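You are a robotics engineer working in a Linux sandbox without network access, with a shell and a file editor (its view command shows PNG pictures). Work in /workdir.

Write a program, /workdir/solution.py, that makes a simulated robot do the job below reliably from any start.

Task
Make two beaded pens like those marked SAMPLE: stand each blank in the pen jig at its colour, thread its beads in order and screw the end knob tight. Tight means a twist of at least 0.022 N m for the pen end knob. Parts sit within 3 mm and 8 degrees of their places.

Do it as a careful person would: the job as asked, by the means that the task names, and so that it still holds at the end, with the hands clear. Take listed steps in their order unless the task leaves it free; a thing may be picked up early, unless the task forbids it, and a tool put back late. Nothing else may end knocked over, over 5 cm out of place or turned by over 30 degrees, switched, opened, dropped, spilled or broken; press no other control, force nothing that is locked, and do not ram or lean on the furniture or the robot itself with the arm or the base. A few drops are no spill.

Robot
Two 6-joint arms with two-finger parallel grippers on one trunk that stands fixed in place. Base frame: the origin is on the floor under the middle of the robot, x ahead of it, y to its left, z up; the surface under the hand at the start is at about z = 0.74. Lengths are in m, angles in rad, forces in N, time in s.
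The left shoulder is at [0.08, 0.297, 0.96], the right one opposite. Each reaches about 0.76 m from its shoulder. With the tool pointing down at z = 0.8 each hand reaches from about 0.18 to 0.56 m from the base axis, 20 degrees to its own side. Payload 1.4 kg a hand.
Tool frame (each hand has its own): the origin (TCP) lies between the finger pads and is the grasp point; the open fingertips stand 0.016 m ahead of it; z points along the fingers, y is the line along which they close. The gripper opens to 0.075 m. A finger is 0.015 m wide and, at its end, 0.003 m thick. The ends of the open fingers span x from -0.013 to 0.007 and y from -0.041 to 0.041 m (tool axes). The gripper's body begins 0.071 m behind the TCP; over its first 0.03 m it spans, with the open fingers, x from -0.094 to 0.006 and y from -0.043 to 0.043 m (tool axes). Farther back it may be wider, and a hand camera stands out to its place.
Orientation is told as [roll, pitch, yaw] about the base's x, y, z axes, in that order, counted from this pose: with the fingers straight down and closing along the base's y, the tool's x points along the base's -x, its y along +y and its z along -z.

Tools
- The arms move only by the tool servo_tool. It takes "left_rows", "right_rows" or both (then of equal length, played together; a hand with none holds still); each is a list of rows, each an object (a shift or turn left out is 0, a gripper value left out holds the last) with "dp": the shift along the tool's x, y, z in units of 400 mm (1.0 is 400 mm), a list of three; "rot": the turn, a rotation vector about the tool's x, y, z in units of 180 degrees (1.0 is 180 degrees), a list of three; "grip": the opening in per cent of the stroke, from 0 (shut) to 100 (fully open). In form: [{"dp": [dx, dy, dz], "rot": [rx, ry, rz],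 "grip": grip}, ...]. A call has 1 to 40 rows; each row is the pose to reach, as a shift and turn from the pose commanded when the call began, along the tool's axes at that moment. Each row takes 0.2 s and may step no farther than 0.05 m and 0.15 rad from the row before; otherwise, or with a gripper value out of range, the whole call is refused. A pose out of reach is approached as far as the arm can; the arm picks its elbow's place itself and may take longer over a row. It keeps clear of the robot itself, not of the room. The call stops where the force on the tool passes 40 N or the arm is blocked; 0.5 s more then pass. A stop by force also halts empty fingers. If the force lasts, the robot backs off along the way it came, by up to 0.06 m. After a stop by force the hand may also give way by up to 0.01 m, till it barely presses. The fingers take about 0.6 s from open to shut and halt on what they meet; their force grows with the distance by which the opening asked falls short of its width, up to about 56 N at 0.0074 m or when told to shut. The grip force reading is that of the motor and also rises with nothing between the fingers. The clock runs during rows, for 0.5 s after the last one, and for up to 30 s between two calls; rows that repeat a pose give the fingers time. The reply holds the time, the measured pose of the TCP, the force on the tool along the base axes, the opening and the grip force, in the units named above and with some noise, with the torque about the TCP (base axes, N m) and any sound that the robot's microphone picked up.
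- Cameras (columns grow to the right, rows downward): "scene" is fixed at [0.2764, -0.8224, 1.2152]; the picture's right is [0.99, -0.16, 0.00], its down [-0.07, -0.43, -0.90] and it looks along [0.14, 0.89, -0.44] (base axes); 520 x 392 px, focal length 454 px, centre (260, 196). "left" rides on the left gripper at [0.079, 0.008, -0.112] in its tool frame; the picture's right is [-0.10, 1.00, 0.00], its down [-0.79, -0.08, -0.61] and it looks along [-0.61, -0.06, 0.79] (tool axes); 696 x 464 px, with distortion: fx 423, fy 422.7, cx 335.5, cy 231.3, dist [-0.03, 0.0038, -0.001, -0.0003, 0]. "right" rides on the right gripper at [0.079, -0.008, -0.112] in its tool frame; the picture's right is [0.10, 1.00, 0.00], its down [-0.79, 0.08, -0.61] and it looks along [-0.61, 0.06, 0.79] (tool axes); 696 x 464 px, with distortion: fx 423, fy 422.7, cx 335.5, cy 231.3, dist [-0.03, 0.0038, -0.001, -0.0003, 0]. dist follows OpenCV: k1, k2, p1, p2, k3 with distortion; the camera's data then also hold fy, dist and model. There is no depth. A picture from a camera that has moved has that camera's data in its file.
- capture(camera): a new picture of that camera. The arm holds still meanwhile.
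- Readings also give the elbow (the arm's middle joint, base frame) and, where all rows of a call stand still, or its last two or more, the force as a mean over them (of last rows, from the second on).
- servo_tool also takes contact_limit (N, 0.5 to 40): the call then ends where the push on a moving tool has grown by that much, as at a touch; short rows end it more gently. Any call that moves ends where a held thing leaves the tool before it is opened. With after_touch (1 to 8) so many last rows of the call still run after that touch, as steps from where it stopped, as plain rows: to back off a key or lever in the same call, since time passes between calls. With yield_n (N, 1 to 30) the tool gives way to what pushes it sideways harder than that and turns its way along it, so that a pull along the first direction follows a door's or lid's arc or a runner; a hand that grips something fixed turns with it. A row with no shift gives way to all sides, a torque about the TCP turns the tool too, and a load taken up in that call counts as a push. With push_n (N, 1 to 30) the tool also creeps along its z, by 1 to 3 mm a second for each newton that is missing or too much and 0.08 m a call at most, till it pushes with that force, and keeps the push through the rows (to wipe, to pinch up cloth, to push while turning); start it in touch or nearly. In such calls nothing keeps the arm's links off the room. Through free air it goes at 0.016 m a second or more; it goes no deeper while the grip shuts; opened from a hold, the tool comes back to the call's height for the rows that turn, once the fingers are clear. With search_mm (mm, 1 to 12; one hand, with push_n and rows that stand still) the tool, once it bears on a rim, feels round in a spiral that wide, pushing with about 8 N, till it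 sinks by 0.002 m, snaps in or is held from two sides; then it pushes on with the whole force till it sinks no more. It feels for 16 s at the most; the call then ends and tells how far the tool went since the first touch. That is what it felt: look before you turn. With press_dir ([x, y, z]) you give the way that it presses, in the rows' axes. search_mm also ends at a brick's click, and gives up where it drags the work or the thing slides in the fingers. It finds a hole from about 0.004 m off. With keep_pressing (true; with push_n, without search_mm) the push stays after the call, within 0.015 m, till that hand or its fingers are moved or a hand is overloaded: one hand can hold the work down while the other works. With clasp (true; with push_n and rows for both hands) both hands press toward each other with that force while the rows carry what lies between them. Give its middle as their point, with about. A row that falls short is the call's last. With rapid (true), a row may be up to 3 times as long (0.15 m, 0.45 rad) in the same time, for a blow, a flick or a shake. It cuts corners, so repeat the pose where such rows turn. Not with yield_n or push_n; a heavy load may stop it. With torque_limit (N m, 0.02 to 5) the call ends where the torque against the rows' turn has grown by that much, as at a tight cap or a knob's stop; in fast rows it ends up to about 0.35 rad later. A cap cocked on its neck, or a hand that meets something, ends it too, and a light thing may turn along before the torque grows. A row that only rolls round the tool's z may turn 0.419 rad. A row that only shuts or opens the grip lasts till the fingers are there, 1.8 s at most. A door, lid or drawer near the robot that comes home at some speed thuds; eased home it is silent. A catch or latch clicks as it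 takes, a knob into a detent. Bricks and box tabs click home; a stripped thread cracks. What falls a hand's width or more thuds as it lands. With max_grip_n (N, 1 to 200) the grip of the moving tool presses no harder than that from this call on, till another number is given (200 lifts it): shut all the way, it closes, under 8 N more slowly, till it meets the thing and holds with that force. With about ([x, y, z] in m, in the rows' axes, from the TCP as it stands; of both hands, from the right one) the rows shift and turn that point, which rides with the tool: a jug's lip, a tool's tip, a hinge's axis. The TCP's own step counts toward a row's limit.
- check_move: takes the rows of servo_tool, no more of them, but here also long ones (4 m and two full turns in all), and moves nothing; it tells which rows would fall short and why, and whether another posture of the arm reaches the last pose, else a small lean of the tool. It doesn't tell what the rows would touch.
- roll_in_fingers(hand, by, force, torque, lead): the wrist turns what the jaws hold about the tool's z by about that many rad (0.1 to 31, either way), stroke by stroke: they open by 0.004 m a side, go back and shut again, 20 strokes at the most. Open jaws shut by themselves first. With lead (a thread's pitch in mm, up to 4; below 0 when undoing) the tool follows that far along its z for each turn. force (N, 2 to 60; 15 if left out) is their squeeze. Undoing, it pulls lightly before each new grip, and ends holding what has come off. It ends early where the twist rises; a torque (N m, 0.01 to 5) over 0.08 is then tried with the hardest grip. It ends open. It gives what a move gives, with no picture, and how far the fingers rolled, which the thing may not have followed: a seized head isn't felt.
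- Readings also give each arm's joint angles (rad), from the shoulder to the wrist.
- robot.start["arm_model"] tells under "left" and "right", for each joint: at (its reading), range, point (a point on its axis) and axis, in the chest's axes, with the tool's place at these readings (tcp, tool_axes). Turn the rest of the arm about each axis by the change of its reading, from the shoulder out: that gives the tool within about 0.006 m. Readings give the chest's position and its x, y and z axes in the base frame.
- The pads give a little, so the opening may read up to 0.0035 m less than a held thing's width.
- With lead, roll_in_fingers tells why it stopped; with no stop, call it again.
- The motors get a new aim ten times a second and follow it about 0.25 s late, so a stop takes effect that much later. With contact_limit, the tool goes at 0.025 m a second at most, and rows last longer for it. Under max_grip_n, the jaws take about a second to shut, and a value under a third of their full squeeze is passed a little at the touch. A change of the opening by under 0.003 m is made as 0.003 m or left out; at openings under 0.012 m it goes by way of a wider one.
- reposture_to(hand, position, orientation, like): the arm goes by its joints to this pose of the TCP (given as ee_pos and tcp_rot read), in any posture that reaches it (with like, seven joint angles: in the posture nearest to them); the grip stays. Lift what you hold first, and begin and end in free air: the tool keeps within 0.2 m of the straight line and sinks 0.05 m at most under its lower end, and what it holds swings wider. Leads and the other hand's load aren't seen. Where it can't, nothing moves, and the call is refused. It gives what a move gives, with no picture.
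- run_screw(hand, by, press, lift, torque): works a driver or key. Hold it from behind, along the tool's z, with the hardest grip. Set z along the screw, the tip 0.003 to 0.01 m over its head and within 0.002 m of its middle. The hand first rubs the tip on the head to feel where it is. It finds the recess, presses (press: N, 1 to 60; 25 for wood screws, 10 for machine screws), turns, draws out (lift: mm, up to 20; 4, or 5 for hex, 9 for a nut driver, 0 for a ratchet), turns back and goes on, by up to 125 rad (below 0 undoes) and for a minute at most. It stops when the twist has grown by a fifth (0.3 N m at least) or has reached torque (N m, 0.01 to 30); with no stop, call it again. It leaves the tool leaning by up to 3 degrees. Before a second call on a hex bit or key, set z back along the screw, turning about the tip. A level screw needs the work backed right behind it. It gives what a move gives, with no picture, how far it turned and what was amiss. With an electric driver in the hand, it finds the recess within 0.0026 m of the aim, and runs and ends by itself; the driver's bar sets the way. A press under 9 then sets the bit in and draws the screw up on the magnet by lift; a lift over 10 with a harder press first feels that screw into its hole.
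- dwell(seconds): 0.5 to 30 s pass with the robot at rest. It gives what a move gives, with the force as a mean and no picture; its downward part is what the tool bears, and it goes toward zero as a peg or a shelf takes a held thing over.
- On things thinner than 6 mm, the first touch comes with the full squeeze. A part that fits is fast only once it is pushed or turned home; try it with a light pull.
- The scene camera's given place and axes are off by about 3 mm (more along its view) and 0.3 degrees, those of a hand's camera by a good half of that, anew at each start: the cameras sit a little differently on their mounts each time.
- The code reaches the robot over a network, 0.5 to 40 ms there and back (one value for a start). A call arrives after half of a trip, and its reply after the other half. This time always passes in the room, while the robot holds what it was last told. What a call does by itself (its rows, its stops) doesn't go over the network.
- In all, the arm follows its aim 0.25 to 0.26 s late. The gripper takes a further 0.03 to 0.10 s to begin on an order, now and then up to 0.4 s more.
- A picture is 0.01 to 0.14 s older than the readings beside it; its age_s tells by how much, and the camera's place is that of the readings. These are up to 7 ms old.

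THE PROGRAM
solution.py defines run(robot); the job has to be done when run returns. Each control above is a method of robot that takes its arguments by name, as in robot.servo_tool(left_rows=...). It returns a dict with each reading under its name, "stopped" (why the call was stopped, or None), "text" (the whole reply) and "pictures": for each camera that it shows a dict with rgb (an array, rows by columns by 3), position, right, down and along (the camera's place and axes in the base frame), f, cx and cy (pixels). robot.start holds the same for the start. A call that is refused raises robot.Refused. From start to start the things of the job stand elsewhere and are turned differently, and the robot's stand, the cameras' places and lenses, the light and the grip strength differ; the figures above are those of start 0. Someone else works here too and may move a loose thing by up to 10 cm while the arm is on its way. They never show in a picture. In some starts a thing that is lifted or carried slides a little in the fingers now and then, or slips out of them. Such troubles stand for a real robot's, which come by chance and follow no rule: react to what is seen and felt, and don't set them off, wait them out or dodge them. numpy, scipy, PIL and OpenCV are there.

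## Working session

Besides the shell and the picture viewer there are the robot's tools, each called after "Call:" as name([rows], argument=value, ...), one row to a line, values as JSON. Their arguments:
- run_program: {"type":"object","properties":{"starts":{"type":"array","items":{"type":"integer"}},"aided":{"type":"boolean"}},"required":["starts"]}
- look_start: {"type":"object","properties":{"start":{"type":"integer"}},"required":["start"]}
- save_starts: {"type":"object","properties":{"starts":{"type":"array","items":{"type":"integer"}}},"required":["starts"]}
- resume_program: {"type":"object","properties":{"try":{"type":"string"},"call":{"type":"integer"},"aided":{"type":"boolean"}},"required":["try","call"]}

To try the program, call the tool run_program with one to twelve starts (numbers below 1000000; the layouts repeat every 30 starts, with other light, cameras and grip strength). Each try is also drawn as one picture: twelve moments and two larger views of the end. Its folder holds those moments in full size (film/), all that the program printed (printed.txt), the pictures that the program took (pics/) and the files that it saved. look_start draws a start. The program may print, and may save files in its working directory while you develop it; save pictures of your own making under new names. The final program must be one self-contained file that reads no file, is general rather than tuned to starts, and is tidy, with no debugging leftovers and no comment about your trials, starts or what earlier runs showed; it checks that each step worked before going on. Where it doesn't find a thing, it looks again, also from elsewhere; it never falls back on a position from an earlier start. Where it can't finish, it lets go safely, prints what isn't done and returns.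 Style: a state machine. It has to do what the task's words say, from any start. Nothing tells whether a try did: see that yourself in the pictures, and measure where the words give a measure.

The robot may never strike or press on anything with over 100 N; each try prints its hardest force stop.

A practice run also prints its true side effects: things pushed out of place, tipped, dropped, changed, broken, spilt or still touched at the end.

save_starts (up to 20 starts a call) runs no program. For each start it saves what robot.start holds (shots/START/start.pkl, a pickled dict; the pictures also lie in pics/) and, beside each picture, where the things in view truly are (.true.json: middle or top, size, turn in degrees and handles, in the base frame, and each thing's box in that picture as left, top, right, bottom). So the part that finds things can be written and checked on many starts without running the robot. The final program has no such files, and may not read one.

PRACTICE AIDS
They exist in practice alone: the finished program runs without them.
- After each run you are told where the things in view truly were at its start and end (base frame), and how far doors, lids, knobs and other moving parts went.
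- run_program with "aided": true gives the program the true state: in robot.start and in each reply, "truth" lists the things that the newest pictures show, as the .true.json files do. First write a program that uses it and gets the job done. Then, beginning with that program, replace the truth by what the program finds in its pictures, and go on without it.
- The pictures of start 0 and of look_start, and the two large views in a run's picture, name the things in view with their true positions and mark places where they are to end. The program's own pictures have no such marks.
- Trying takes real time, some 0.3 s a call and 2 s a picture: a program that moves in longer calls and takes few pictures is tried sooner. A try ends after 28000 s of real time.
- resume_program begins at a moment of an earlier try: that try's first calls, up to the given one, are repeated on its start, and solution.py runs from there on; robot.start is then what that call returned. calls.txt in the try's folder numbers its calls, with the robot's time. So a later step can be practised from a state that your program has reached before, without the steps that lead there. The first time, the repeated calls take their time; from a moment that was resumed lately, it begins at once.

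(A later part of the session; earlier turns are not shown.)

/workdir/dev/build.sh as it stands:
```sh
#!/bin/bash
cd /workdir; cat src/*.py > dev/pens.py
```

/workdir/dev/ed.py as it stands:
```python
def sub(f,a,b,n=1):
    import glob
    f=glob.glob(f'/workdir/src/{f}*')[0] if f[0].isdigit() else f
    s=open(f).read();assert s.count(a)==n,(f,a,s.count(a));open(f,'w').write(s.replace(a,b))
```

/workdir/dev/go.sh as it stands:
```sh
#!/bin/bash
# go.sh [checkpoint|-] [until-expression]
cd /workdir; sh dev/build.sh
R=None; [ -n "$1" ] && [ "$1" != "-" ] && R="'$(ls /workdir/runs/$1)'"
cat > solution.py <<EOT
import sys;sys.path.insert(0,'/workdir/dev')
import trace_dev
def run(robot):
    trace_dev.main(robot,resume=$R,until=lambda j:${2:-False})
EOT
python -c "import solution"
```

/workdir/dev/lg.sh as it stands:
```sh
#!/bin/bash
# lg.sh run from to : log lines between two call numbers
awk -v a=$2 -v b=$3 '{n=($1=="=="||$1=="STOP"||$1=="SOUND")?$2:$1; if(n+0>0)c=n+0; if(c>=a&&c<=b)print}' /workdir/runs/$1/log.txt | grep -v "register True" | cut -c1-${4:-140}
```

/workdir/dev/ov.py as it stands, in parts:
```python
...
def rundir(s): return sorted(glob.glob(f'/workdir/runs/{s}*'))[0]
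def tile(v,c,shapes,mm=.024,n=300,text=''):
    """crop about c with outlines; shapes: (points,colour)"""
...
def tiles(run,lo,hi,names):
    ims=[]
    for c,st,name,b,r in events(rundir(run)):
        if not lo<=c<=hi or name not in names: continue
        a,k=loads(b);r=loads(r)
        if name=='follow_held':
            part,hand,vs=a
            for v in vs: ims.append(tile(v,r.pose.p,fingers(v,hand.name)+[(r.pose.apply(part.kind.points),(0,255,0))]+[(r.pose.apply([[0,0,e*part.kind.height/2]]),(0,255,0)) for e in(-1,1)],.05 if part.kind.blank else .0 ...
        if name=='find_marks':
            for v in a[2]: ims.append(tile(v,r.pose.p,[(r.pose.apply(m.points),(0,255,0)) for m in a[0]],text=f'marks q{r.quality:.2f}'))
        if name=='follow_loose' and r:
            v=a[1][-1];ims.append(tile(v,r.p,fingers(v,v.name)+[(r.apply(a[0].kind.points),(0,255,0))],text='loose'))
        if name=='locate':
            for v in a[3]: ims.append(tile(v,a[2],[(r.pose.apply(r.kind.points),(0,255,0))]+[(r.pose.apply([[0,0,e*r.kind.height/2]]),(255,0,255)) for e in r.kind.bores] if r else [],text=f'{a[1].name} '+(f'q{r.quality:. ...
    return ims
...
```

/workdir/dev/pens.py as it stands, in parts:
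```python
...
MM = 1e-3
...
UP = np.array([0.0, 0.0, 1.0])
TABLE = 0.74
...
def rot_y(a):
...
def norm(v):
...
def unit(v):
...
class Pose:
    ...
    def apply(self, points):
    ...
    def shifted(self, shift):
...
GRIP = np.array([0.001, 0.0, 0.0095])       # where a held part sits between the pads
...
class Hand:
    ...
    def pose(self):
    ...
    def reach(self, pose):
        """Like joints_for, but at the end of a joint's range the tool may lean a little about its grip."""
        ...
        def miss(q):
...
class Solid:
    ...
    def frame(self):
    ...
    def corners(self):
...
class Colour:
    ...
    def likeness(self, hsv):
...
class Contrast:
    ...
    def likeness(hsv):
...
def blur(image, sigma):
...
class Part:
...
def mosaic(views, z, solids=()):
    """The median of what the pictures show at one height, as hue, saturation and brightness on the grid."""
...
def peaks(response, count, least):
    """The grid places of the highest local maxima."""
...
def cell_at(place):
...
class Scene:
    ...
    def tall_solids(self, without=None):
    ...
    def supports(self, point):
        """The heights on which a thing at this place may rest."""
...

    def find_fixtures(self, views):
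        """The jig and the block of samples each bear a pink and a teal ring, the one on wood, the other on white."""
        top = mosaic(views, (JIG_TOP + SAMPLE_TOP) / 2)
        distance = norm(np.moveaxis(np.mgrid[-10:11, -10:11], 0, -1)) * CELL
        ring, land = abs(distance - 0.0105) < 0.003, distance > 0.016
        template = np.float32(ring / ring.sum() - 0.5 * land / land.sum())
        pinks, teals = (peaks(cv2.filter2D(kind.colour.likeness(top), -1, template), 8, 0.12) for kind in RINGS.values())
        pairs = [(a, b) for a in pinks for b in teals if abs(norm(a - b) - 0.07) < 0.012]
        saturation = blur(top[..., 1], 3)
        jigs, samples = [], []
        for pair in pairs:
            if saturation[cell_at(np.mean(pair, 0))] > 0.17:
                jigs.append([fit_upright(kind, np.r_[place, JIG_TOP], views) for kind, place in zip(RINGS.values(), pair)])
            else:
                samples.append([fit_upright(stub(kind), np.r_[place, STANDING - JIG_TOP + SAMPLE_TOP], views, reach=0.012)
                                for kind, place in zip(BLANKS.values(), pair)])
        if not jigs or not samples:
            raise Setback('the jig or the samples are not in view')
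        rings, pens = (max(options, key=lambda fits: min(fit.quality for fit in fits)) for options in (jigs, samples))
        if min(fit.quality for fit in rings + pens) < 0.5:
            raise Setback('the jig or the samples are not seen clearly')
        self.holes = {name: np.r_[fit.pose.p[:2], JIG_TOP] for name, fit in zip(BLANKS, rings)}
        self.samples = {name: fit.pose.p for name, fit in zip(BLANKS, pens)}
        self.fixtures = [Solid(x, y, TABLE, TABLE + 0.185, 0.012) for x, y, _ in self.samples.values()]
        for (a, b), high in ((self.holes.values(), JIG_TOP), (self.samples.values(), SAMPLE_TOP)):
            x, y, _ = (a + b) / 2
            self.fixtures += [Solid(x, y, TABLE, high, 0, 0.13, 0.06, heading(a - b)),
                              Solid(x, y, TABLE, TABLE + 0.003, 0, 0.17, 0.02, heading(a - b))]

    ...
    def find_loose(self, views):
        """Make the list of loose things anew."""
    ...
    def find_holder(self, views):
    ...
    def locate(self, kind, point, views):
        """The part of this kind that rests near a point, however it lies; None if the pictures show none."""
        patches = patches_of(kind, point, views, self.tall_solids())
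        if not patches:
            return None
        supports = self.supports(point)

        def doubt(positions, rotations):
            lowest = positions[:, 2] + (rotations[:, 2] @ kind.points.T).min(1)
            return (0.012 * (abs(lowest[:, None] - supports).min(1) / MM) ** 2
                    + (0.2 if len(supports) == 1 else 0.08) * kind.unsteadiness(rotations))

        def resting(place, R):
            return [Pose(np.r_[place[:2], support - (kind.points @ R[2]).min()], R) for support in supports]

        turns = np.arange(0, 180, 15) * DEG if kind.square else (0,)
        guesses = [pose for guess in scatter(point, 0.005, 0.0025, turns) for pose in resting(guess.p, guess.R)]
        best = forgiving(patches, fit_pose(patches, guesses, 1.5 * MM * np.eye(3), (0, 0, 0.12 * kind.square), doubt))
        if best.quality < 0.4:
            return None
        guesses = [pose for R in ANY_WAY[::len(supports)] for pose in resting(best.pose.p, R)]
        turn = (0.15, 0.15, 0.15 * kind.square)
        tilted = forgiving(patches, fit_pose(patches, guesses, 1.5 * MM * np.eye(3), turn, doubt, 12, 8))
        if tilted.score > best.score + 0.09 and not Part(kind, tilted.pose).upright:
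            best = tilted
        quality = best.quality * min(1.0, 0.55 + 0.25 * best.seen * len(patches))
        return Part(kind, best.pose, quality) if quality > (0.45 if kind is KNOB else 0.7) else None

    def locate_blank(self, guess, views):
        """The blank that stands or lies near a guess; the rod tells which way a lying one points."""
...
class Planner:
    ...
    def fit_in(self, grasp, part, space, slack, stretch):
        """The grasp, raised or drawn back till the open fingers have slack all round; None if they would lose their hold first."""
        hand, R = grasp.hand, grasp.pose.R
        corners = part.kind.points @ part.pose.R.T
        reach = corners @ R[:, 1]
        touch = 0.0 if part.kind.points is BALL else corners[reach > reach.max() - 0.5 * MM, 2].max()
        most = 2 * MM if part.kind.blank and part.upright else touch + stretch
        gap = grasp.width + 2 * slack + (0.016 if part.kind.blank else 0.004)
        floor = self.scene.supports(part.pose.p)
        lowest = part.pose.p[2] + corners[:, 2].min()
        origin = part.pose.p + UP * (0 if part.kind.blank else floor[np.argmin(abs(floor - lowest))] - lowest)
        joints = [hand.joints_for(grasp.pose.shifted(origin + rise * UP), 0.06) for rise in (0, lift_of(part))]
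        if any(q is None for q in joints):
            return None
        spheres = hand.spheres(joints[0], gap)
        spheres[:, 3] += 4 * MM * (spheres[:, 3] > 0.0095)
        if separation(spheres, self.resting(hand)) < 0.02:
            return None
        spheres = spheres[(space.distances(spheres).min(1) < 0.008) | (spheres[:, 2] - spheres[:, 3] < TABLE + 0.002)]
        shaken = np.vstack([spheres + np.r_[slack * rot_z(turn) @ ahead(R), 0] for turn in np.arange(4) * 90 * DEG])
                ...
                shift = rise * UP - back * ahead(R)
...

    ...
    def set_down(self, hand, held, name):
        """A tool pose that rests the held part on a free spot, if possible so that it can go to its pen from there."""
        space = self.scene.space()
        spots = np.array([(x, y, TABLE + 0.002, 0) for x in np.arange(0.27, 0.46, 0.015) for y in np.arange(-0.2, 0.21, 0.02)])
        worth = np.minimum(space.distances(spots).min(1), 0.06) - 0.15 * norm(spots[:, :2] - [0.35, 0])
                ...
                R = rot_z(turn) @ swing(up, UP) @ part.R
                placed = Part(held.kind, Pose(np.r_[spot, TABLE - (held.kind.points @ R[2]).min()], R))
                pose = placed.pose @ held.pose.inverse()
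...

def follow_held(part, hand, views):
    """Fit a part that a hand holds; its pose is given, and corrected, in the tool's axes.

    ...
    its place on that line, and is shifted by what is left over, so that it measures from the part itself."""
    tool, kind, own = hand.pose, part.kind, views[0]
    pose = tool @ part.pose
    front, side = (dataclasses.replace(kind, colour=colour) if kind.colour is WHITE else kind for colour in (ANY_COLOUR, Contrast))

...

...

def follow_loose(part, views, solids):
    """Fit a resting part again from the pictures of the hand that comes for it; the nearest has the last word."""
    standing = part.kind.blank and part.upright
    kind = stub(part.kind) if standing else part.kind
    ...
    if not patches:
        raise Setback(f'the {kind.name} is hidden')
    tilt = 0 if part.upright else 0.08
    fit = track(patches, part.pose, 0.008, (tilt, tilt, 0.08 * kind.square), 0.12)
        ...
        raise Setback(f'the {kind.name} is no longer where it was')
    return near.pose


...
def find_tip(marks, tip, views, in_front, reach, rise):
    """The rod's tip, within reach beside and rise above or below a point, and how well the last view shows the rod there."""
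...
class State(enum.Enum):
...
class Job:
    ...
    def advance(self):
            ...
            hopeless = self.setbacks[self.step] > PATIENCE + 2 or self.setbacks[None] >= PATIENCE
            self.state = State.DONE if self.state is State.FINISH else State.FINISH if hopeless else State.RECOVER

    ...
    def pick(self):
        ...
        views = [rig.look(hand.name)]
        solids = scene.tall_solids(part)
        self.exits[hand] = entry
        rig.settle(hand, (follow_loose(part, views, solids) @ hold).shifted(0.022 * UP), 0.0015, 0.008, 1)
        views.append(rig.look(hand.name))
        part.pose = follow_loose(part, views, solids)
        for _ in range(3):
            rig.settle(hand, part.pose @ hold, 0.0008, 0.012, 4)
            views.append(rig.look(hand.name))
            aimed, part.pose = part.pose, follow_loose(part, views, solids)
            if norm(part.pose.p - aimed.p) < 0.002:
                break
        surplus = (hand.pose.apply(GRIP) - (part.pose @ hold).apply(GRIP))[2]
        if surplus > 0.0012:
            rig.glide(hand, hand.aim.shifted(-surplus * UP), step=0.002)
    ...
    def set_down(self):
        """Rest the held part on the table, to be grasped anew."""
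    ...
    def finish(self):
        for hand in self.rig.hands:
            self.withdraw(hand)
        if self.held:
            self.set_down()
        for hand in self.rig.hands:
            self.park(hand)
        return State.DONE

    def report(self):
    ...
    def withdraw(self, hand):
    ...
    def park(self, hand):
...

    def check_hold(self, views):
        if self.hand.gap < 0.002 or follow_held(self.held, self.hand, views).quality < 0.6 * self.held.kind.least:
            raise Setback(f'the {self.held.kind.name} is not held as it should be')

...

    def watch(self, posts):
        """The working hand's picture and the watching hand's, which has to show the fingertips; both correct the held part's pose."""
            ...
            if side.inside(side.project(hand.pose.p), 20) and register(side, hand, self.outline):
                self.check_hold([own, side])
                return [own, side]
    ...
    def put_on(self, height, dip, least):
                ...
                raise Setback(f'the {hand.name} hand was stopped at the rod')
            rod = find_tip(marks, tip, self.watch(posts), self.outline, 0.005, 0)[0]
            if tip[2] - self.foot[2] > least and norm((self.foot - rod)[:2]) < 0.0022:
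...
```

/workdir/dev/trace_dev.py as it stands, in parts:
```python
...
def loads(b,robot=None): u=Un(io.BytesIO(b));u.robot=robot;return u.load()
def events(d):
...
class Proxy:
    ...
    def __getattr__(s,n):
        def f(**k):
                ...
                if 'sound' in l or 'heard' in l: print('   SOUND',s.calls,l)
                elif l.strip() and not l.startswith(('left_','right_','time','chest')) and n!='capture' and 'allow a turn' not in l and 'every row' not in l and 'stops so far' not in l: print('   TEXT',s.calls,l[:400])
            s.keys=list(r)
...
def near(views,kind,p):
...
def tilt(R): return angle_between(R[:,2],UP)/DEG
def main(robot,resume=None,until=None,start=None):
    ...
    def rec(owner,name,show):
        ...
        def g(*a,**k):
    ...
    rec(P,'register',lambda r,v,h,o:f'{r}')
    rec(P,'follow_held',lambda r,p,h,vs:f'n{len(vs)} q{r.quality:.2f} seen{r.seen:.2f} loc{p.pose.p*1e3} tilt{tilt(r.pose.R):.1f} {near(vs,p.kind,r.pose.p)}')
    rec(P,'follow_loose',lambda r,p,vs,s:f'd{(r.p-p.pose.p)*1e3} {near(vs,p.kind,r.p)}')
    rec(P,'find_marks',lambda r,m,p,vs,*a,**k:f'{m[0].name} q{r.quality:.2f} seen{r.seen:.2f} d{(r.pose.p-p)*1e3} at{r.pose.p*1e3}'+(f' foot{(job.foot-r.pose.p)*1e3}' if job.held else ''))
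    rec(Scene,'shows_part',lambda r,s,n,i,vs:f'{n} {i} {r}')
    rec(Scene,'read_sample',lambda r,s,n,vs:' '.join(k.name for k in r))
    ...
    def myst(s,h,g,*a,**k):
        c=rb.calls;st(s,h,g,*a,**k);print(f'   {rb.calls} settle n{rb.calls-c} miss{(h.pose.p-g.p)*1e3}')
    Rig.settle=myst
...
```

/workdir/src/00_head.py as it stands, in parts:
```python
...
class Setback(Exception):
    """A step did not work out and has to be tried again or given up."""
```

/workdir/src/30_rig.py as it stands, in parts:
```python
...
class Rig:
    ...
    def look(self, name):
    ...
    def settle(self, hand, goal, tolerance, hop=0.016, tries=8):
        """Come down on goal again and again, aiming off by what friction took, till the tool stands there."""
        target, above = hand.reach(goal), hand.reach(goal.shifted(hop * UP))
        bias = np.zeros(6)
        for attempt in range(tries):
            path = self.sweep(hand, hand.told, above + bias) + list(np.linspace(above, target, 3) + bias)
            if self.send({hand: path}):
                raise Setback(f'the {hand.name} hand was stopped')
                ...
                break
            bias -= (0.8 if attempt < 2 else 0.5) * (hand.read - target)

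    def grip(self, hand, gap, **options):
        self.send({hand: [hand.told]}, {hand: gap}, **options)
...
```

View /workdir/tmp/a.png

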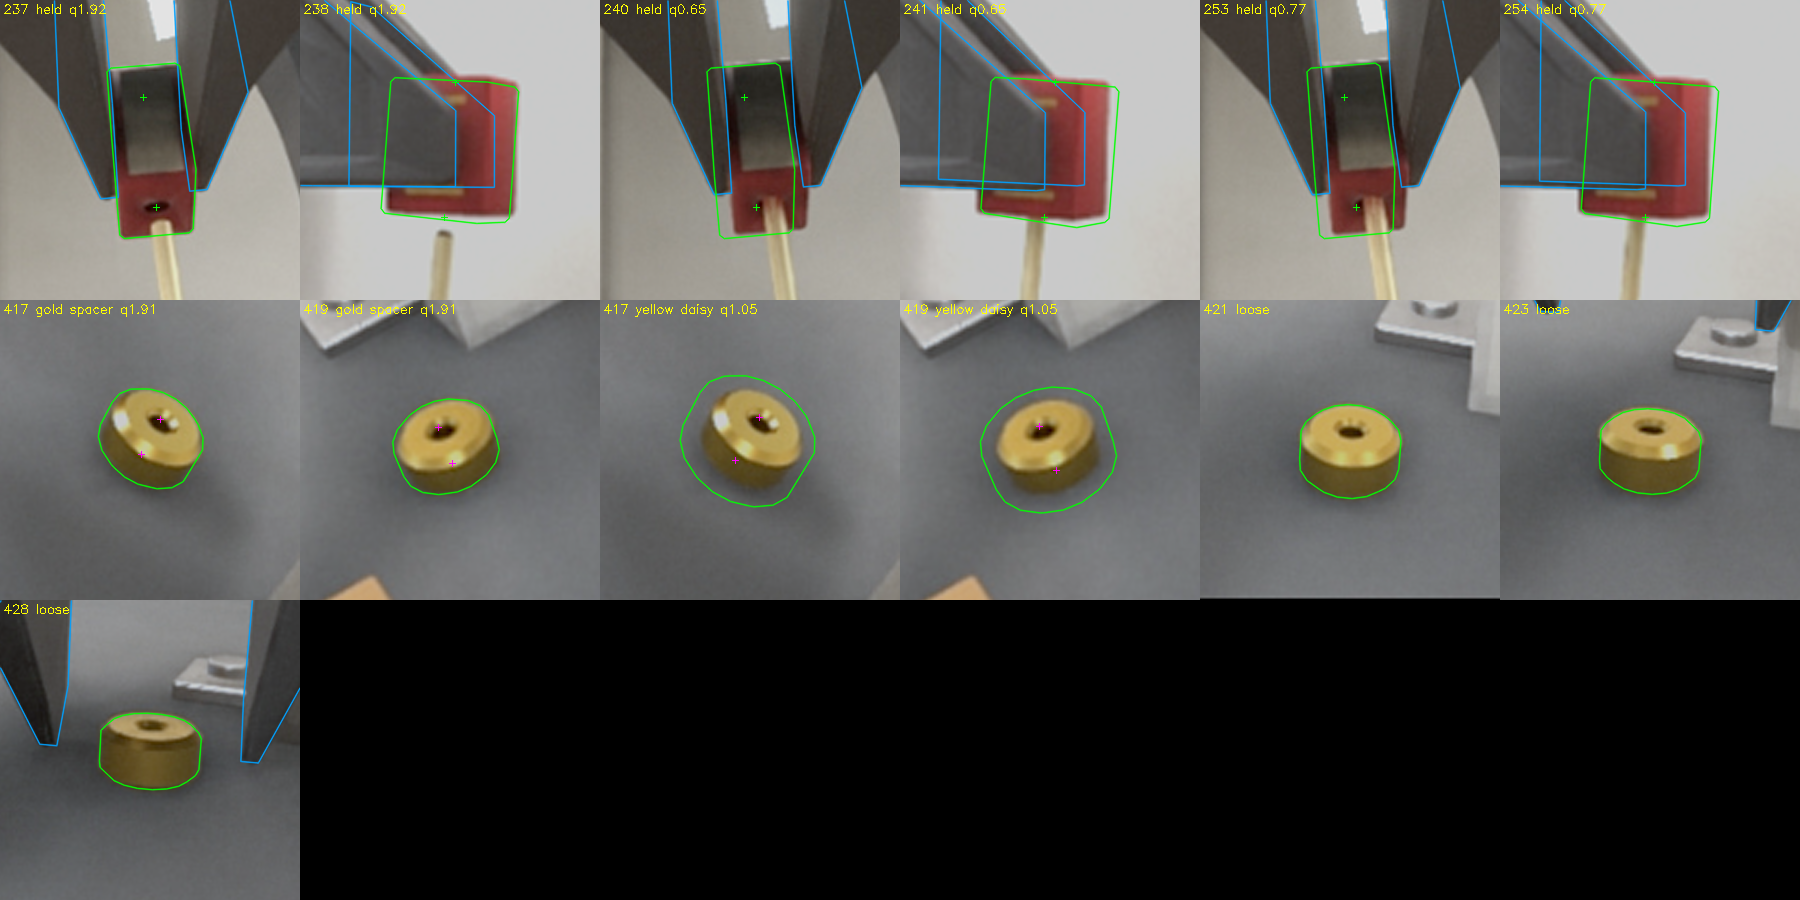

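```bash
cd /workdir; grep "^42[2-9] " runs/035_start35/moves.txt | cut -c1-170; cat > dev/tloose.py <<'EOF'
import sys;sys.path.insert(0,'/workdir/dev')
from ov import *
out=[]
for d in sorted(glob.glob('/workdir/runs/03[0-9]_start*')):
    if not os.path.exists(d+'/events.pkl'): continue
    cur=[]
    for c,st,name,b,r in events(d):
        if name=='follow_loose':
            try: a,k=loads(b)
            except Exception as e: continue
            part,vs,solids=a;r=loads(r)
            if r is None or part.kind.blank: continue
            key='knob' if part.kind is KNOB else part.kind.name
            t=[np.array(t['centre']) for v in vs[-1:] for t in getattr(v,'truth',[]) if key in t['name']]
            if not t: continue
            t=min(t,key=lambda p:norm(p-r.p))
            if norm(t-r.p)>.02: continue
            if len(vs)==1: cur=[];out.append((d[-12:],c,part.kind.name,cur))
            cur.append((c,b,r,t))
pickle.dump(out,open('/workdir/tmp/loose.pkl','wb'))
E=[]
for d,c,n,cur in out:
    if len(cur)<3: continue
    c,b,r,t=cur[-1];part,vs,_=loads(b)[0];v=vs[-1];ray=unit(r.p-v.camera.p);right=unit(np.cross(ray,UP));down=np.cross(ray,right)
    e=(r.p-t)*1e3;E.append([e@ray,e@right,e@down,e[2],v.arms[v.name][0][2]/DEG])
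    if abs(e@ray)>3.5: print(d,c,n,np.array(E[-1]))
E=np.array(E);print(len(E),E.mean(0),E.std(0))
EOF
python dev/tloose.py
```

```text
422 r 4 t559.3 grip [ 595.9 -179.5  767.2] lag [-0.   0.8  1.6] dq [0.21, -0.27, 0.22, -0.17, 0.06, 0.04] gap30.0 F [-7.5, -1.8, 3.1] 
424 r 4 t560.8 grip [ 598.8 -178.8  745.2] lag [-0.5  0.3  5. ] dq [0.08, -0.81, 0.2, 0.59, 0.03, 0.02] gap30.0 F [-4.2, -1.5, 2.9] 
425 r 4 t562.1 grip [ 599.3 -178.6  744.8] lag [-0.5  0.9  8.5] dq [0.07, -1.3, 0.14, 1.16, 0.03, 0.01] gap30.0 F [-4.6, -0.9, 4.9] 
426 r 4 t563.4 grip [ 599.3 -178.5  744.5] lag [-0.4  1.1 11.8] dq [0.05, -1.77, 0.13, 1.63, -0.02, -0.01] gap29.8 F [-7.6, -2.2, 7.2] 
427 r 4 t564.8 grip [ 599.3 -178.2  744.4] lag [-0.3  1.3 13.9] dq [0.04, -2.06, 0.12, 1.92, -0.12, -0.02] gap29.8 F [-6.0, -1.3, 7.0] 
429 r 1 t567.3 grip [ 606.1 -177.5  744.4] lag [ 6.5  2.1 13.8] dq [-0.09, -1.39, -0.25, 0.1, -0.11, -0.05] gap0.0 F [-9.4, -1.1, 6.9] {'max_grip_n': 18.0}
/035_start31 461 cream ball [-4.7  0.2 -0.8  4.7 95.2]
/035_start33 304 purple cube [ 3.7 -1.  -3.4  0.7 71.2]
/035_start33 441 purple cube [ 6.   0.4 -1.7 -3.8 77.2]
/035_start33 718 purple cube [  3.7  -1.5  -2.9   0.4 127.7]
/035_start33 820 gold spacer [ 4.9 -0.7  1.8 -4.2 93.2]
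/035_start33 1067 end knob [ 4.1 -2.9  0.1 -1.8 53. ]
/035_start35 428 gold spacer [ 8.  -0.1  4.  -6.5 93.9]
/035_start37 569 gold spacer [  5.3   0.8  -0.   -2.2 101.9]
57 [ 1.1 -0.2 -0.  -0.5 98.3] [ 2.1  1.1  1.8  2.2 28.5]
```

```bash
cd /workdir; cat > tmp/e3.py <<'EOF'
import sys;sys.path.insert(0,'dev')
from ed import sub
sub('30','''        """Come down on goal again and again, aiming off by what friction took, till the tool stands there."""
        target, above = hand.reach(goal), hand.reach(goal.shifted(hop * UP))
        bias = np.zeros(6)
''','''        """Come down on goal again and again, aiming off by what friction took, till the tool stands there.

        Returns the goal, raised if the tool bears on something before it gets there."""
        target, above = hand.reach(goal), hand.reach(goal.shifted(hop * UP))
        bias, high = np.zeros(6), 0.0
''')
sub('30','''                break
            bias -= (0.8 if attempt < 2 else 0.5) * (hand.read - target)
''','''                break
            if 0.003 < high < 1.25 * miss[2]:
                return self.settle(hand, goal.shifted((miss[2] + MM) * UP), tolerance, hop, max(tries - 1, 1))
            high = miss[2]
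            bias -= (0.8 if attempt < 2 else 0.5) * (hand.read - target)
        return goal
''')
sub('60','''    def find_fixtures(self, views):''','''    def seat(self, part):
        """Where a loose part's origin is if it rests squarely on what is under it."""
        gaps = self.supports(part.pose.p) - part.pose.apply(part.kind.points)[:, 2].min()
        return part.pose.p + UP * (0 if part.kind.blank else min(gaps, key=abs))

    def find_fixtures(self, views):''')
sub('70','''        floor = self.scene.supports(part.pose.p)
        lowest = part.pose.p[2] + corners[:, 2].min()
        origin = part.pose.p + UP * (0 if part.kind.blank else floor[np.argmin(abs(floor - lowest))] - lowest)
''','''        origin = self.scene.seat(part)
''')
sub('70','''placed = Part(held.kind, Pose(np.r_[spot, TABLE - (held.kind.points @ R[2]).min()], R))''','''placed = Part(held.kind, Pose(np.r_[spot, TABLE - (held.kind.points @ R[2]).min()], R), quality=2.0)''')
sub('75','''def follow_loose(part, views, solids):
    """Fit a resting part again from the pictures of the hand that comes for it; the nearest has the last word."""
''','''def follow_loose(part, views, solids, height):
    """Fit a resting part again from the pictures of the hand that comes for it, if they show it.

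    The nearest has the last word; along its sight line, the height at which the part should rest counts for half."""
''')
sub('75','''        raise Setback(f'the {kind.name} is hidden')
''','''        return part.pose
''')
sub('75','''    return near.pose
''','''    ray = patches[0].frame.R[:, 2]
    return near.pose.shifted(0.5 * ray * (height - near.pose.p[2]) * ray[2] / max(ray[2] ** 2, 0.3) * (not kind.blank))
''')
sub('75','''def follow_held(part, hand, views):''','''def follow_held(part, hand, views, threaded):''')
sub('75','''    tool, kind, own = hand.pose, part.kind, views[0]
''','''    tool, own = hand.pose, views[0]
    kind = dataclasses.replace(part.kind, bores=()) if threaded else part.kind
''')
sub('80','''    def check_hold(self, views):
        if self.hand.gap < 0.002 or follow_held(self.held, self.hand, views).quality''','''    def check_hold(self, views, threaded=False):
        if self.hand.gap < 0.002 or follow_held(self.held, self.hand, views, threaded).quality''')
sub('80','def watch(self, posts):','def watch(self, posts, threaded=False):')
sub('80','self.check_hold([own, side])','self.check_hold([own, side], threaded)')
sub('80','rod = find_tip(marks, tip, self.watch(posts), self.outline, 0.005, 0)[0]','rod = find_tip(marks, tip, self.watch(posts, threaded=True), self.outline, 0.005, 0)[0]')
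sub('80','''        solids = scene.tall_solids(part)
        self.exits[hand] = entry
        rig.settle(hand, (follow_loose(part, views, solids) @ hold).shifted(0.022 * UP), 0.0015, 0.008, 1)
        views.append(rig.look(hand.name))
        part.pose = follow_loose(part, views, solids)
        for _ in range(3):
            rig.settle(hand, part.pose @ hold, 0.0008, 0.012, 4)
            views.append(rig.look(hand.name))
            aimed, part.pose = part.pose, follow_loose(part, views, solids)
            if norm(part.pose.p - aimed.p) < 0.002:
                break
        surplus = (hand.pose.apply(GRIP) - (part.pose @ hold).apply(GRIP))[2]
''','''        solids, height = scene.tall_solids(part), scene.seat(part)[2]
        self.exits[hand] = entry
        rig.settle(hand, (follow_loose(part, views, solids, height) @ hold).shifted(0.022 * UP), 0.0015, 0.008, 1)
        views.append(rig.look(hand.name))
        part.pose = follow_loose(part, views, solids, height)
        for _ in range(3):
            goal = rig.settle(hand, part.pose @ hold, 0.0008, 0.012, 4)
            views.append(rig.look(hand.name))
            aimed, part.pose = part.pose, follow_loose(part, views, solids, height)
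            if norm(part.pose.p - aimed.p) < 0.002:
                break
        surplus = (hand.pose.apply(GRIP) - goal.apply(GRIP))[2]
''')
sub('dev/trace_dev.py',"lambda r,p,h,vs:f'n{len(vs)}","lambda r,p,h,vs,*a:f'n{len(vs)}")
sub('dev/trace_dev.py',"lambda r,p,vs,s:f'd","lambda r,p,vs,*a:f'd")
sub('dev/trace_dev.py',"    rec(Scene,'shows_part'","    rec(P,'find_tip',lambda r,m,p,vs,*a:f'q{r[1]:.2f} d{(r[0]-p)*1e3} at{r[0]*1e3} foot{(job.foot-r[0])*1e3}')\n    rec(Scene,'shows_part'")
sub('dev/trace_dev.py',"c=rb.calls;st(s,h,g,*a,**k);print(f'   {rb.calls} settle n{rb.calls-c} miss{(h.pose.p-g.p)*1e3}')","c=rb.calls;r=st(s,h,g,*a,**k);print(f'   {rb.calls} settle n{rb.calls-c} miss{(h.pose.p-g.p)*1e3}'+' RAISED'*(r is not g));return r")
sub('dev/ov.py',"part,hand,vs=a\n","part,hand,vs=a[:3]\n")
sub('dev/ov.py',"        if name=='follow_loose'","        if name=='find_tip':\n            for v in a[2]: ims.append(tile(v,r[0],[(m.points+r[0],(0,255,0)) for m in a[0]]+[(a[3],(255,0,255))],text=f'tip q{r[1]:.2f}'))\n        if name=='follow_loose'")
EOF
python tmp/e3.py; sh dev/build.sh; cat > tmp/t1.py <<'EOF'
import sys;sys.path.insert(0,'/workdir/dev')
from ov import *
# after-dip fits with and without bores
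rows=[]
for d in sorted(glob.glob('/workdir/runs/035_start*')):
    prev=None
    for c,st,name,b,r in events(d):
        if name=='follow_held':
            prev=(c,b,loads(r))
        if name=='find_marks' and prev and st in('thread','start_knob'):
            a,k=loads(b)
            if len(a)>5 and a[5]==0.005:
                res=[]
                for th in(False,True):
                    part,hand,vs=loads(prev[1])[0];p0=part.pose.p.copy()
                    f=follow_held(part,hand,vs,th);res.append(f'q{f.quality:.2f} d{(part.pose.p-p0)*1e3}')
                rows.append((norm(part.pose.p-p0),f.quality/part.kind.least,d[-2:],c,part.kind.name,res))
print(len(rows))
for r in sorted(rows,key=lambda r:-r[0])[:10]: print(*r[2:])
print()
for r in sorted(rows,key=lambda r:r[1])[:6]: print(*r[2:])
print()
for r in rows:
    if r[2]=='35' and 'book' in r[4]: print(*r[2:])
EOF
python tmp/t1.py
```

```text
63
35 314 red book ['q0.70 d[-0.3 -4.5  0.4]', 'q1.10 d[-0.3 -2.5 -0.3]']
33 734 purple cube ['q2.00 d[-0.2 -0.   0. ]', 'q2.05 d[ 0.1 -0.4 -2.2]']
33 515 purple cube ['q0.63 d[-0.   0.3 -0. ]', 'q1.00 d[-0.1 -2.1 -0.2]']
33 551 purple cube ['q0.39 d[-0.2  1.4 -0. ]', 'q0.58 d[-0.1 -1.8 -0.1]']
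35 510 purple cube ['q2.10 d[0.1 0.  0. ]', 'q1.90 d[-0.1  0.  -1.6]']
31 229 purple cube ['q2.04 d[-0.1  0.1  0.1]', 'q1.73 d[-0.6  0.  -1.4]']
33 644 purple cube ['q0.50 d[-1.  -0.1 -0.5]', 'q0.51 d[-0.9  1.2 -0.3]']
37 587 gold spacer ['q1.98 d[ 0.4 -0.1 -0.8]', 'q1.71 d[ 0.4 -0.1 -0.8]']
33 217 red book ['q1.65 d[ 0.6  0.  -0. ]', 'q1.04 d[ 0.7 -0.   0.1]']
33 600 purple cube ['q0.76 d[-0.3  0.5 -0.2]', 'q0.51 d[-0.5  0.2 -0.3]']

33 617 purple cube ['q0.50 d[ 0.6 -0.1  0.3]', 'q0.30 d[ 0.4 -0.3  0.2]']
33 567 purple cube ['q0.57 d[-0.1 -0.2 -0.1]', 'q0.33 d[-0.1 -0.5 -0.1]']
33 644 purple cube ['q0.50 d[-1.  -0.1 -0.5]', 'q0.51 d[-0.9  1.2 -0.3]']
33 600 purple cube ['q0.76 d[-0.3  0.5 -0.2]', 'q0.51 d[-0.5  0.2 -0.3]']
33 551 purple cube ['q0.39 d[-0.2  1.4 -0. ]', 'q0.58 d[-0.1 -1.8 -0.1]']
31 476 cream ball ['q0.64 d[-0.  -0.   0.1]', 'q0.64 d[-0.  -0.   0.1]']

35 241 red book ['q0.65 d[0.4 2.2 0.2]', 'q1.08 d[-0.1  0.1 -0. ]']
35 254 red book ['q0.76 d[0.4 1.9 0.1]', 'q1.05 d[-0.1 -0.   0.3]']
35 280 red book ['q0.48 d[ 0.3 -2.2  0.8]', 'q1.10 d[ 0.1 -0.2  0.1]']
35 314 red book ['q0.70 d[-0.3 -4.5  0.4]', 'q1.10 d[-0.3 -2.5 -0.3]']
35 358 red book ['q0.39 d[-0.  -2.2  0.6]', 'q1.05 d[0.  0.  0.2]']
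35 374 red book ['q0.64 d[0.3 2.1 0.2]', 'q1.01 d[0.1 0.  0.1]']
35 396 red book ['q0.65 d[0.9 2.2 0.4]', 'q1.04 d[0.4 0.1 0.4]']
35 409 red book ['q0.42 d[-0.  -2.2  0.6]', 'q1.04 d[0.3 0.1 0.3]']
```

```bash
cd /workdir; grep -n "find_loose\|^[a-z]" runs/035_start30/log.txt | cut -c1-120; grep -n "find_loose\|^[a-z]" runs/035_start48/log.txt | cut -c1-120; cat > tmp/t2.py <<'EOF'
import sys;sys.path.insert(0,'/workdir/dev')
from ov import *
def ev(run,lo):
    for c,st,name,b,r in events(rundir(run)):
        if name=='find_loose' and c>=lo: return c,loads(b)[0]
c,(s,vs)=ev('035_start30',200);print(c,s.pens)
s.holder,s.boards,s.clutter,s.parts=[],[],[],[]
s.find_holder(vs);print([(p.kind.name,p.pose.p*1e3) for p in s.parts])
m=mosaic(vs,FELT,s.tall_solids())
for name,kind in BLANKS.items():
    L=blur(kind.colour.likeness(m),7);pl=peaks(L,4,0.05);print(name,[(p*1e3,round(float(L[cell_at(p)]),2)) for p in pl])
    for p in pl[:2]:
        r=s.locate_blank(Part(kind,Pose(np.r_[p,FELT],rot_y(90*DEG))),vs);print('  ',r and (r.pose.p*1e3,r.quality))
print([(t['name'],t['centre'],t['tilt']) for v in vs for t in v.truth if 'pen' in t['name'] and 'knob' not in t['name']][:8])
im=cv2.cvtColor(m,cv2.COLOR_HSV2RGB);im=np.uint8(np.clip(im*1.4,0,255))[::-1,::-1,::-1]
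c2,(s2,vs2)=ev('035_start48',300)
m2=mosaic(vs2,TABLE+.006,s2.tall_solids());im2=np.uint8(np.clip(cv2.cvtColor(m2,cv2.COLOR_HSV2RGB)*1.4,0,255))[::-1,::-1,::-1]
cv2.imwrite('tmp/a.png',cv2.resize(np.hstack([im,im2]),None,fx=1.5,fy=1.5))
EOF
rm -f tmp/a.png; python tmp/t2.py
```

```text
2:   43 find_loose None
59:stand: the teal blank did not go into the jig
71:stand: the teal blank did not go into the jig
87:stand: the teal blank did not go into the jig
103:stand: the teal blank did not go into the jig
112:inspect: no teal blank is in view
2:   43 find_loose None
64:inspect: the cream ball is no longer where it was
68:   181 find_loose None
151:inspect: the right hand was stopped: stopped in row 9 (right hand): the force on the tool passed its limit at 43 N (
175:   339 find_loose None
288:pick: the fingers did not close on the gold spacer as expected
313:   474 find_loose None
364:inspect: no white barrel is in viewTraceback (most recent call last):
  File "/workdir/tmp/t2.py", line 6, in <module>
    c,(s,vs)=ev('035_start30',200);print(c,s.pens)
    ^^^^^^^^
TypeError: cannot unpack non-iterable NoneType object
```

View /workdir/tmp/a.png

```text
The path /workdir/tmp/a.png does not exist. Please provide a valid path.
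```

```bash
cd /workdir; cat > tmp/t2.py <<'EOF'
import sys;sys.path.insert(0,'/workdir/dev')
from ov import *
def ev(run,lo):
    for c,st,name,b,r in events(rundir(run)):
        if name=='find_loose' and c>=lo: return c,loads(b)[0]
ims=[]
for lo in (300,400):
    c2,(s,vs)=ev('035_start48',lo)
    s.find_loose(vs);print(c2,[(p.kind.name,(p.pose.p*1e3).round().tolist(),round(p.quality,2)) for p in s.parts if p.kind in(BARREL,CREAM,KNOB)])
    print({(t['name'],tuple(t['centre']),t['tilt']) for v in vs for t in v.truth if 'barrel' in t['name']})
    m2=mosaic(vs,TABLE+.006,s.tall_solids());ims.append(np.uint8(np.clip(cv2.cvtColor(m2,cv2.COLOR_HSV2RGB)*1.4,0,255))[::-1,::-1,::-1])
cv2.imwrite('tmp/a.png',cv2.resize(np.hstack(ims),None,fx=1.5,fy=1.5))
EOF
rm -f tmp/a.png; python tmp/t2.py; sh dev/lg.sh 035_start48 474 500 | grep -v "grasp"
```

```text
339 [('cream ball', [469.0, -315.0, 756.0], np.float64(1.71)), ('white barrel', [265.0, -1.0, 753.0], np.float64(1.51)), ('end knob', [402.0, 151.0, 757.0], np.float64(1.17)), ('end knob', [542.0, 124.0, 747.0], np.float64(0.9)), ('end knob', [718.0, 433.0, 748.0], np.float64(0.62)), ('end knob', [717.0, 472.0, 748.0], np.float64(0.57))]
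{('white barrel bead', (0.267, -0.002, 0.748), 85)}
474 [('end knob', [402.0, 151.0, 757.0], np.float64(1.14)), ('white barrel', [264.0, 1.0, 748.0], np.float64(0.88)), ('end knob', [541.0, 124.0, 747.0], np.float64(0.92)), ('end knob', [716.0, 476.0, 748.0], np.float64(0.6))]
{('white barrel bead', (0.267, -0.002, 0.748), 85)}
   474 find_loose None
== 474 inspect ('teal', 2) t745 real759
   TEXT 475 stops so far: 1, the hardest at 43 N
   TEXT 476 right hand out of reach, approached as far as the arm can: row 12 (row 12: the arm would meet the robot's body; short by 0.025 m
   TEXT 476 stops so far: 1, the hardest at 43 N
   TEXT 478 stops so far: 1, the hardest at 43 N
   479 locate cream ball q0.91 at[266.2   1.3 751.2] tilt97 e[-230.8   55.3  -90.8] T1
   479 locate white barrel q1.61 at[265.2  -0.9 753.3] tilt84 e[-1.8  1.1  5.3] T85
   479 locate end knob q1.18 at[266.3   1.5 751.1] tilt89 e[-136.7 -149.5   -4.9] T0
   TEXT 480 stops so far: 1, the hardest at 43 N
   TEXT 482 stops so far: 1, the hardest at 43 N
   483 locate cream ball q0.75 at[266.8   1.8 750.9] tilt93 e[-230.2   55.8  -91.1] T1
   483 locate white barrel None
   483 locate end knob q0.81 at[269.8   3.8 750.6] tilt0 e[-133.2 -147.2   -5.4] T0
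== 483 inspect ('teal', 2) t788 real779
   TEXT 484 stops so far: 1, the hardest at 43 N
   TEXT 485 stops so far: 1, the hardest at 43 N
   TEXT 486 stops so far: 1, the hardest at 43 N
   TEXT 488 stops so far: 1, the hardest at 43 N
   489 locate cream ball None
   489 locate white barrel None
   489 locate end knob q1.17 at[403.  150.2 756.8] tilt0 e[-0.  -0.8  0.8] T0
== 489 inspect ('teal', 2) t800 real786
   TEXT 490 stops so far: 1, the hardest at 43 N
   TEXT 492 stops so far: 1, the hardest at 43 N
   493 locate cream ball None
   493 locate white barrel None
   493 locate end knob q0.89 at[543.5 120.9 747.6] tilt0 e[-1.5 -1.1 -0.4] T0
== 493 inspect ('teal', 2) t808 real791
   TEXT 494 stops so far: 1, the hardest at 43 N
   TEXT 496 stops so far: 1, the hardest at 43 N
   497 locate cream ball None
   497 locate white barrel None
   497 locate end knob None
   TEXT 498 stops so far: 1, the hardest at 43 N
   TEXT 500 stops so far: 1, the hardest at 43 N
```

View /workdir/tmp/a.png

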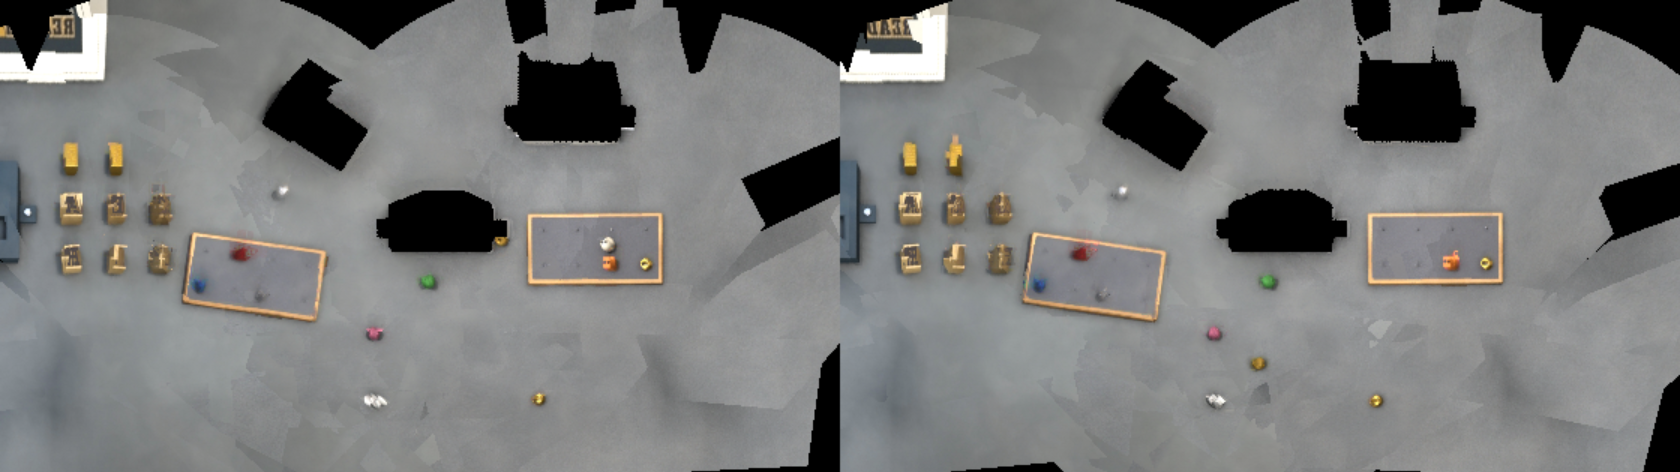

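```bash
cd /workdir; cat > tmp/e4.py <<'EOF'
import sys;sys.path.insert(0,'dev')
from ed import sub
sub('70','np.arange(0.27, 0.46, 0.015)','np.arange(0.3, 0.46, 0.015)')
sub('60','        if best.quality < 0.4:\n','        if best.quality < (0.1 if patches[0].close else 0.4):\n')
sub('80','''        for hand in self.rig.hands:
            self.withdraw(hand)
        if self.held:
            self.set_down()
        for hand in self.rig.hands:
            self.park(hand)
        return State.DONE
''','''        """Put down what is still held and take the hands away."""
        for _ in range(3):
            for hand in self.rig.hands:
                with contextlib.suppress(Setback, self.rig.robot.Refused):
                    self.park(hand)
                    if self.held and hand is self.hand:
                        self.set_down()
        return State.DONE
''')
sub('80','self.state = State.DONE if self.state is State.FINISH else State.FINISH if hopeless else State.RECOVER','self.state = State.FINISH if hopeless else State.RECOVER')
sub('dev/trace_dev.py',"and 'stops so far' not in l","and 'stops so far' not in l and 'commanded pose is now' not in l")
EOF
python tmp/e4.py; sh dev/go.sh - "sum(j.setbacks.values())>=6"; python - <<'EOF'
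import sys;sys.path.insert(0,'/workdir/dev')
from ov import *
for c,st,name,b,r in events(rundir('035_start48')):
    if name=='locate' and c==483:
        s,k,p,vs=loads(b)[0];r=s.locate(k,p,vs);print(k.name,r and (r.pose.p*1e3,r.quality,tilt(r.pose.R)))
EOF
```

```text
cream ball (array([267.4,   1. , 751.7]), np.float64(0.781257387416242), 103.77930315673275)
white barrel (array([265. ,  -0.7, 753.2]), np.float64(1.2785182349121018), 105.6960794049002)
end knob (array([264.3,   6.2, 748.2]), np.float64(0.5591889443872752), 89.86875563441926)
```

Call:
run_program(starts=[60,67], aided=true)

```text
start 60: the program ran to its end; ended at 1591 s after 1073 calls; force stops 0; side effects: none; picture: runs/038_start60/film.png
truly, at the start (base frame, m): pink pen blank middle [0.628, 0.148, 0.827], turned -69.0 degrees; cream ball bead middle [0.507, -0.273, 0.756], turned -90.0 degrees; gold spacer bead middle [0.331, -0.286, 0.744], turned -99.0 degrees; red book bead middle [0.427, 0.199, 0.759], turned -85.0 degrees; gold spacer bead middle [0.435, -0.091, 0.744], turned 151.0 degrees; pink ball bead middle [0.433, 0.034, 0.748], turned 176.0 degrees; teal pen blank middle [0.606, 0.204, 0.827], turned -69.0 degrees; purple cube bead middle [0.431, 0.153, 0.755], turned -85.0 degrees; yellow daisy bead middle [0.397, -0.357, 0.745], turned 22.0 degrees; white barrel bead middle [0.39, -0.192, 0.75], turned 99.0 degrees; gold spacer bead middle [0.447, -0.168, 0.752], turned 131.0 degrees; green ball bead middle [0.623, 0.038, 0.748], turned 132.0 degrees; pen end knob middle [0.423, 0.244, 0.756], turned -85.0 degrees; pen end knob middle [0.383, 0.149, 0.756], turned -85.0 degrees; blue ball bead middle [0.375, 0.24, 0.756], turned -85.0 degrees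; bead board middle [0.405, 0.174, 0.746], turned -85.0 degrees
truly, at the end (base frame, m): pink pen blank middle [0.497, -0.006, 0.828], turned -124.0 degrees; cream ball bead middle [0.496, -0.006, 0.842], turned -67.0 degrees; gold spacer bead middle [0.495, -0.075, 0.884], turned -63.0 degrees; red book bead middle [0.495, -0.006, 0.869], turned -135.0 degrees; gold spacer bead middle [0.496, -0.006, 0.854], turned 145.0 degrees; pink ball bead middle [0.495, -0.006, 0.896], turned 178.0 degrees; teal pen blank middle [0.497, -0.075, 0.828], turned -61.0 degrees; purple cube bead middle [0.496, -0.075, 0.841], turned -124.0 degrees; yellow daisy bead middle [0.496, -0.075, 0.854], turned 60.0 degrees; white barrel bead middle [0.496, -0.075, 0.869], turned 110.0 degrees; gold spacer bead middle [0.495, -0.006, 0.884], turned 136.0 degrees; green ball bead middle [0.495, -0.075, 0.896], turned 117.0 degrees; pen end knob middle [0.495, -0.075, 0.913], turned -40.0 degrees; pen end knob middle [0.495, -0.006, 0.913], turned -53.0 degrees; blue ball bead middle [0.376, 0.236, 0.756], turned -87.0 degrees; letter f block middle [0.453, 0.335, 0.752], turned -95.0 degrees
pick: the gold spacer is no longer where it was
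SUM calls 1073 t 1590 real 2333 pens {'pink': 6, 'teal': 6} tight {'pink', 'teal'} setbacks ["560:pick('teal', 3)"]

start 67: the program ran to its end; ended at 1453 s after 1279 calls; force stops 0; side effects: pen end0 is still touched; picture: runs/038_start67/film.png
truly, at the start (base frame, m): pink pen blank middle [0.67, 0.009, 0.827], turned -107.0 degrees; cream ball bead middle [0.457, -0.248, 0.756], turned -69.0 degrees; gold spacer bead middle [0.463, -0.306, 0.752], turned -110.0 degrees; red book bead middle [0.512, 0.19, 0.759], turned 139.0 degrees; gold spacer bead middle [0.536, -0.206, 0.744], turned 121.0 degrees; pink ball bead middle [0.425, 0.044, 0.748], turned -146.0 degrees; teal pen blank middle [0.688, 0.066, 0.827], turned -107.0 degrees; purple cube bead middle [0.486, 0.156, 0.755], turned -109.0 degrees; yellow daisy bead middle [0.438, -0.369, 0.745], turned -96.0 degrees; white barrel bead middle [0.44, -0.051, 0.75], turned -112.0 degrees; gold spacer bead middle [0.396, -0.222, 0.752], turned -69.0 degrees; green ball bead middle [0.565, -0.02, 0.748], turned 154.0 degrees; pen end knob middle [0.527, 0.231, 0.756], turned -26.0 degrees; pen end knob middle [0.44, 0.171, 0.756], turned -109.0 degrees; blue ball bead middle [0.47, 0.258, 0.756], turned -109.0 degrees; bead board middle [0.47, 0.185, 0.746], turned -109.0 degrees
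truly, at the end (base frame, m): pink pen blank middle [0.499, -0.005, 0.828], turned -169.0 degrees; cream ball bead middle [0.5, -0.005, 0.842], turned -114.0 degrees; gold spacer bead middle [0.501, -0.005, 0.884], turned -86.0 degrees; red book bead middle [0.5, -0.005, 0.869], turned 81.0 degrees; gold spacer bead middle [0.5, -0.005, 0.854], turned 78.0 degrees; pink ball bead middle [0.501, -0.005, 0.896], turned 156.0 degrees; teal pen blank middle [0.497, -0.074, 0.828], turned -124.0 degrees; purple cube bead middle [0.497, -0.073, 0.841], turned -124.0 degrees; yellow daisy bead middle [0.497, -0.074, 0.854], turned -59.0 degrees; white barrel bead middle [0.497, -0.074, 0.869], turned -92.0 degrees; gold spacer bead middle [0.497, -0.074, 0.884], turned -50.0 degrees; green ball bead middle [0.496, -0.074, 0.896], turned 150.0 degrees; pen end knob middle [0.499, -0.006, 0.945], turned -64.0 degrees; pen end knob middle [0.502, -0.004, 0.916], turned -152.0 degrees; bead board middle [0.426, -0.235, 0.746], turned -69.0 degrees; orange cube bead middle [0.412, -0.265, 0.755], turned -69.0 degrees
stand: the teal blank did not go into the jig
stand: the teal blank did not go into the jig
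stand: the teal blank did not go into the jig
tighten: the knob of the pink pen is not seen
start_knob: the end knob does not go on the rod
start_knob: the end knob does not go on the rod
SUM calls 1279 t 1452 real 1973 pens {'pink': 5, 'teal': 5} tight set() setbacks ["75:set_down('teal', 4)", "163:stand('teal', -1)", "178:stand('teal', -1)", "196:stand('teal', -1)", "740:tighten('pink', 6)", "838:start_knob('pink', 5)", "1058:start_knob('pink', 5)"]
```

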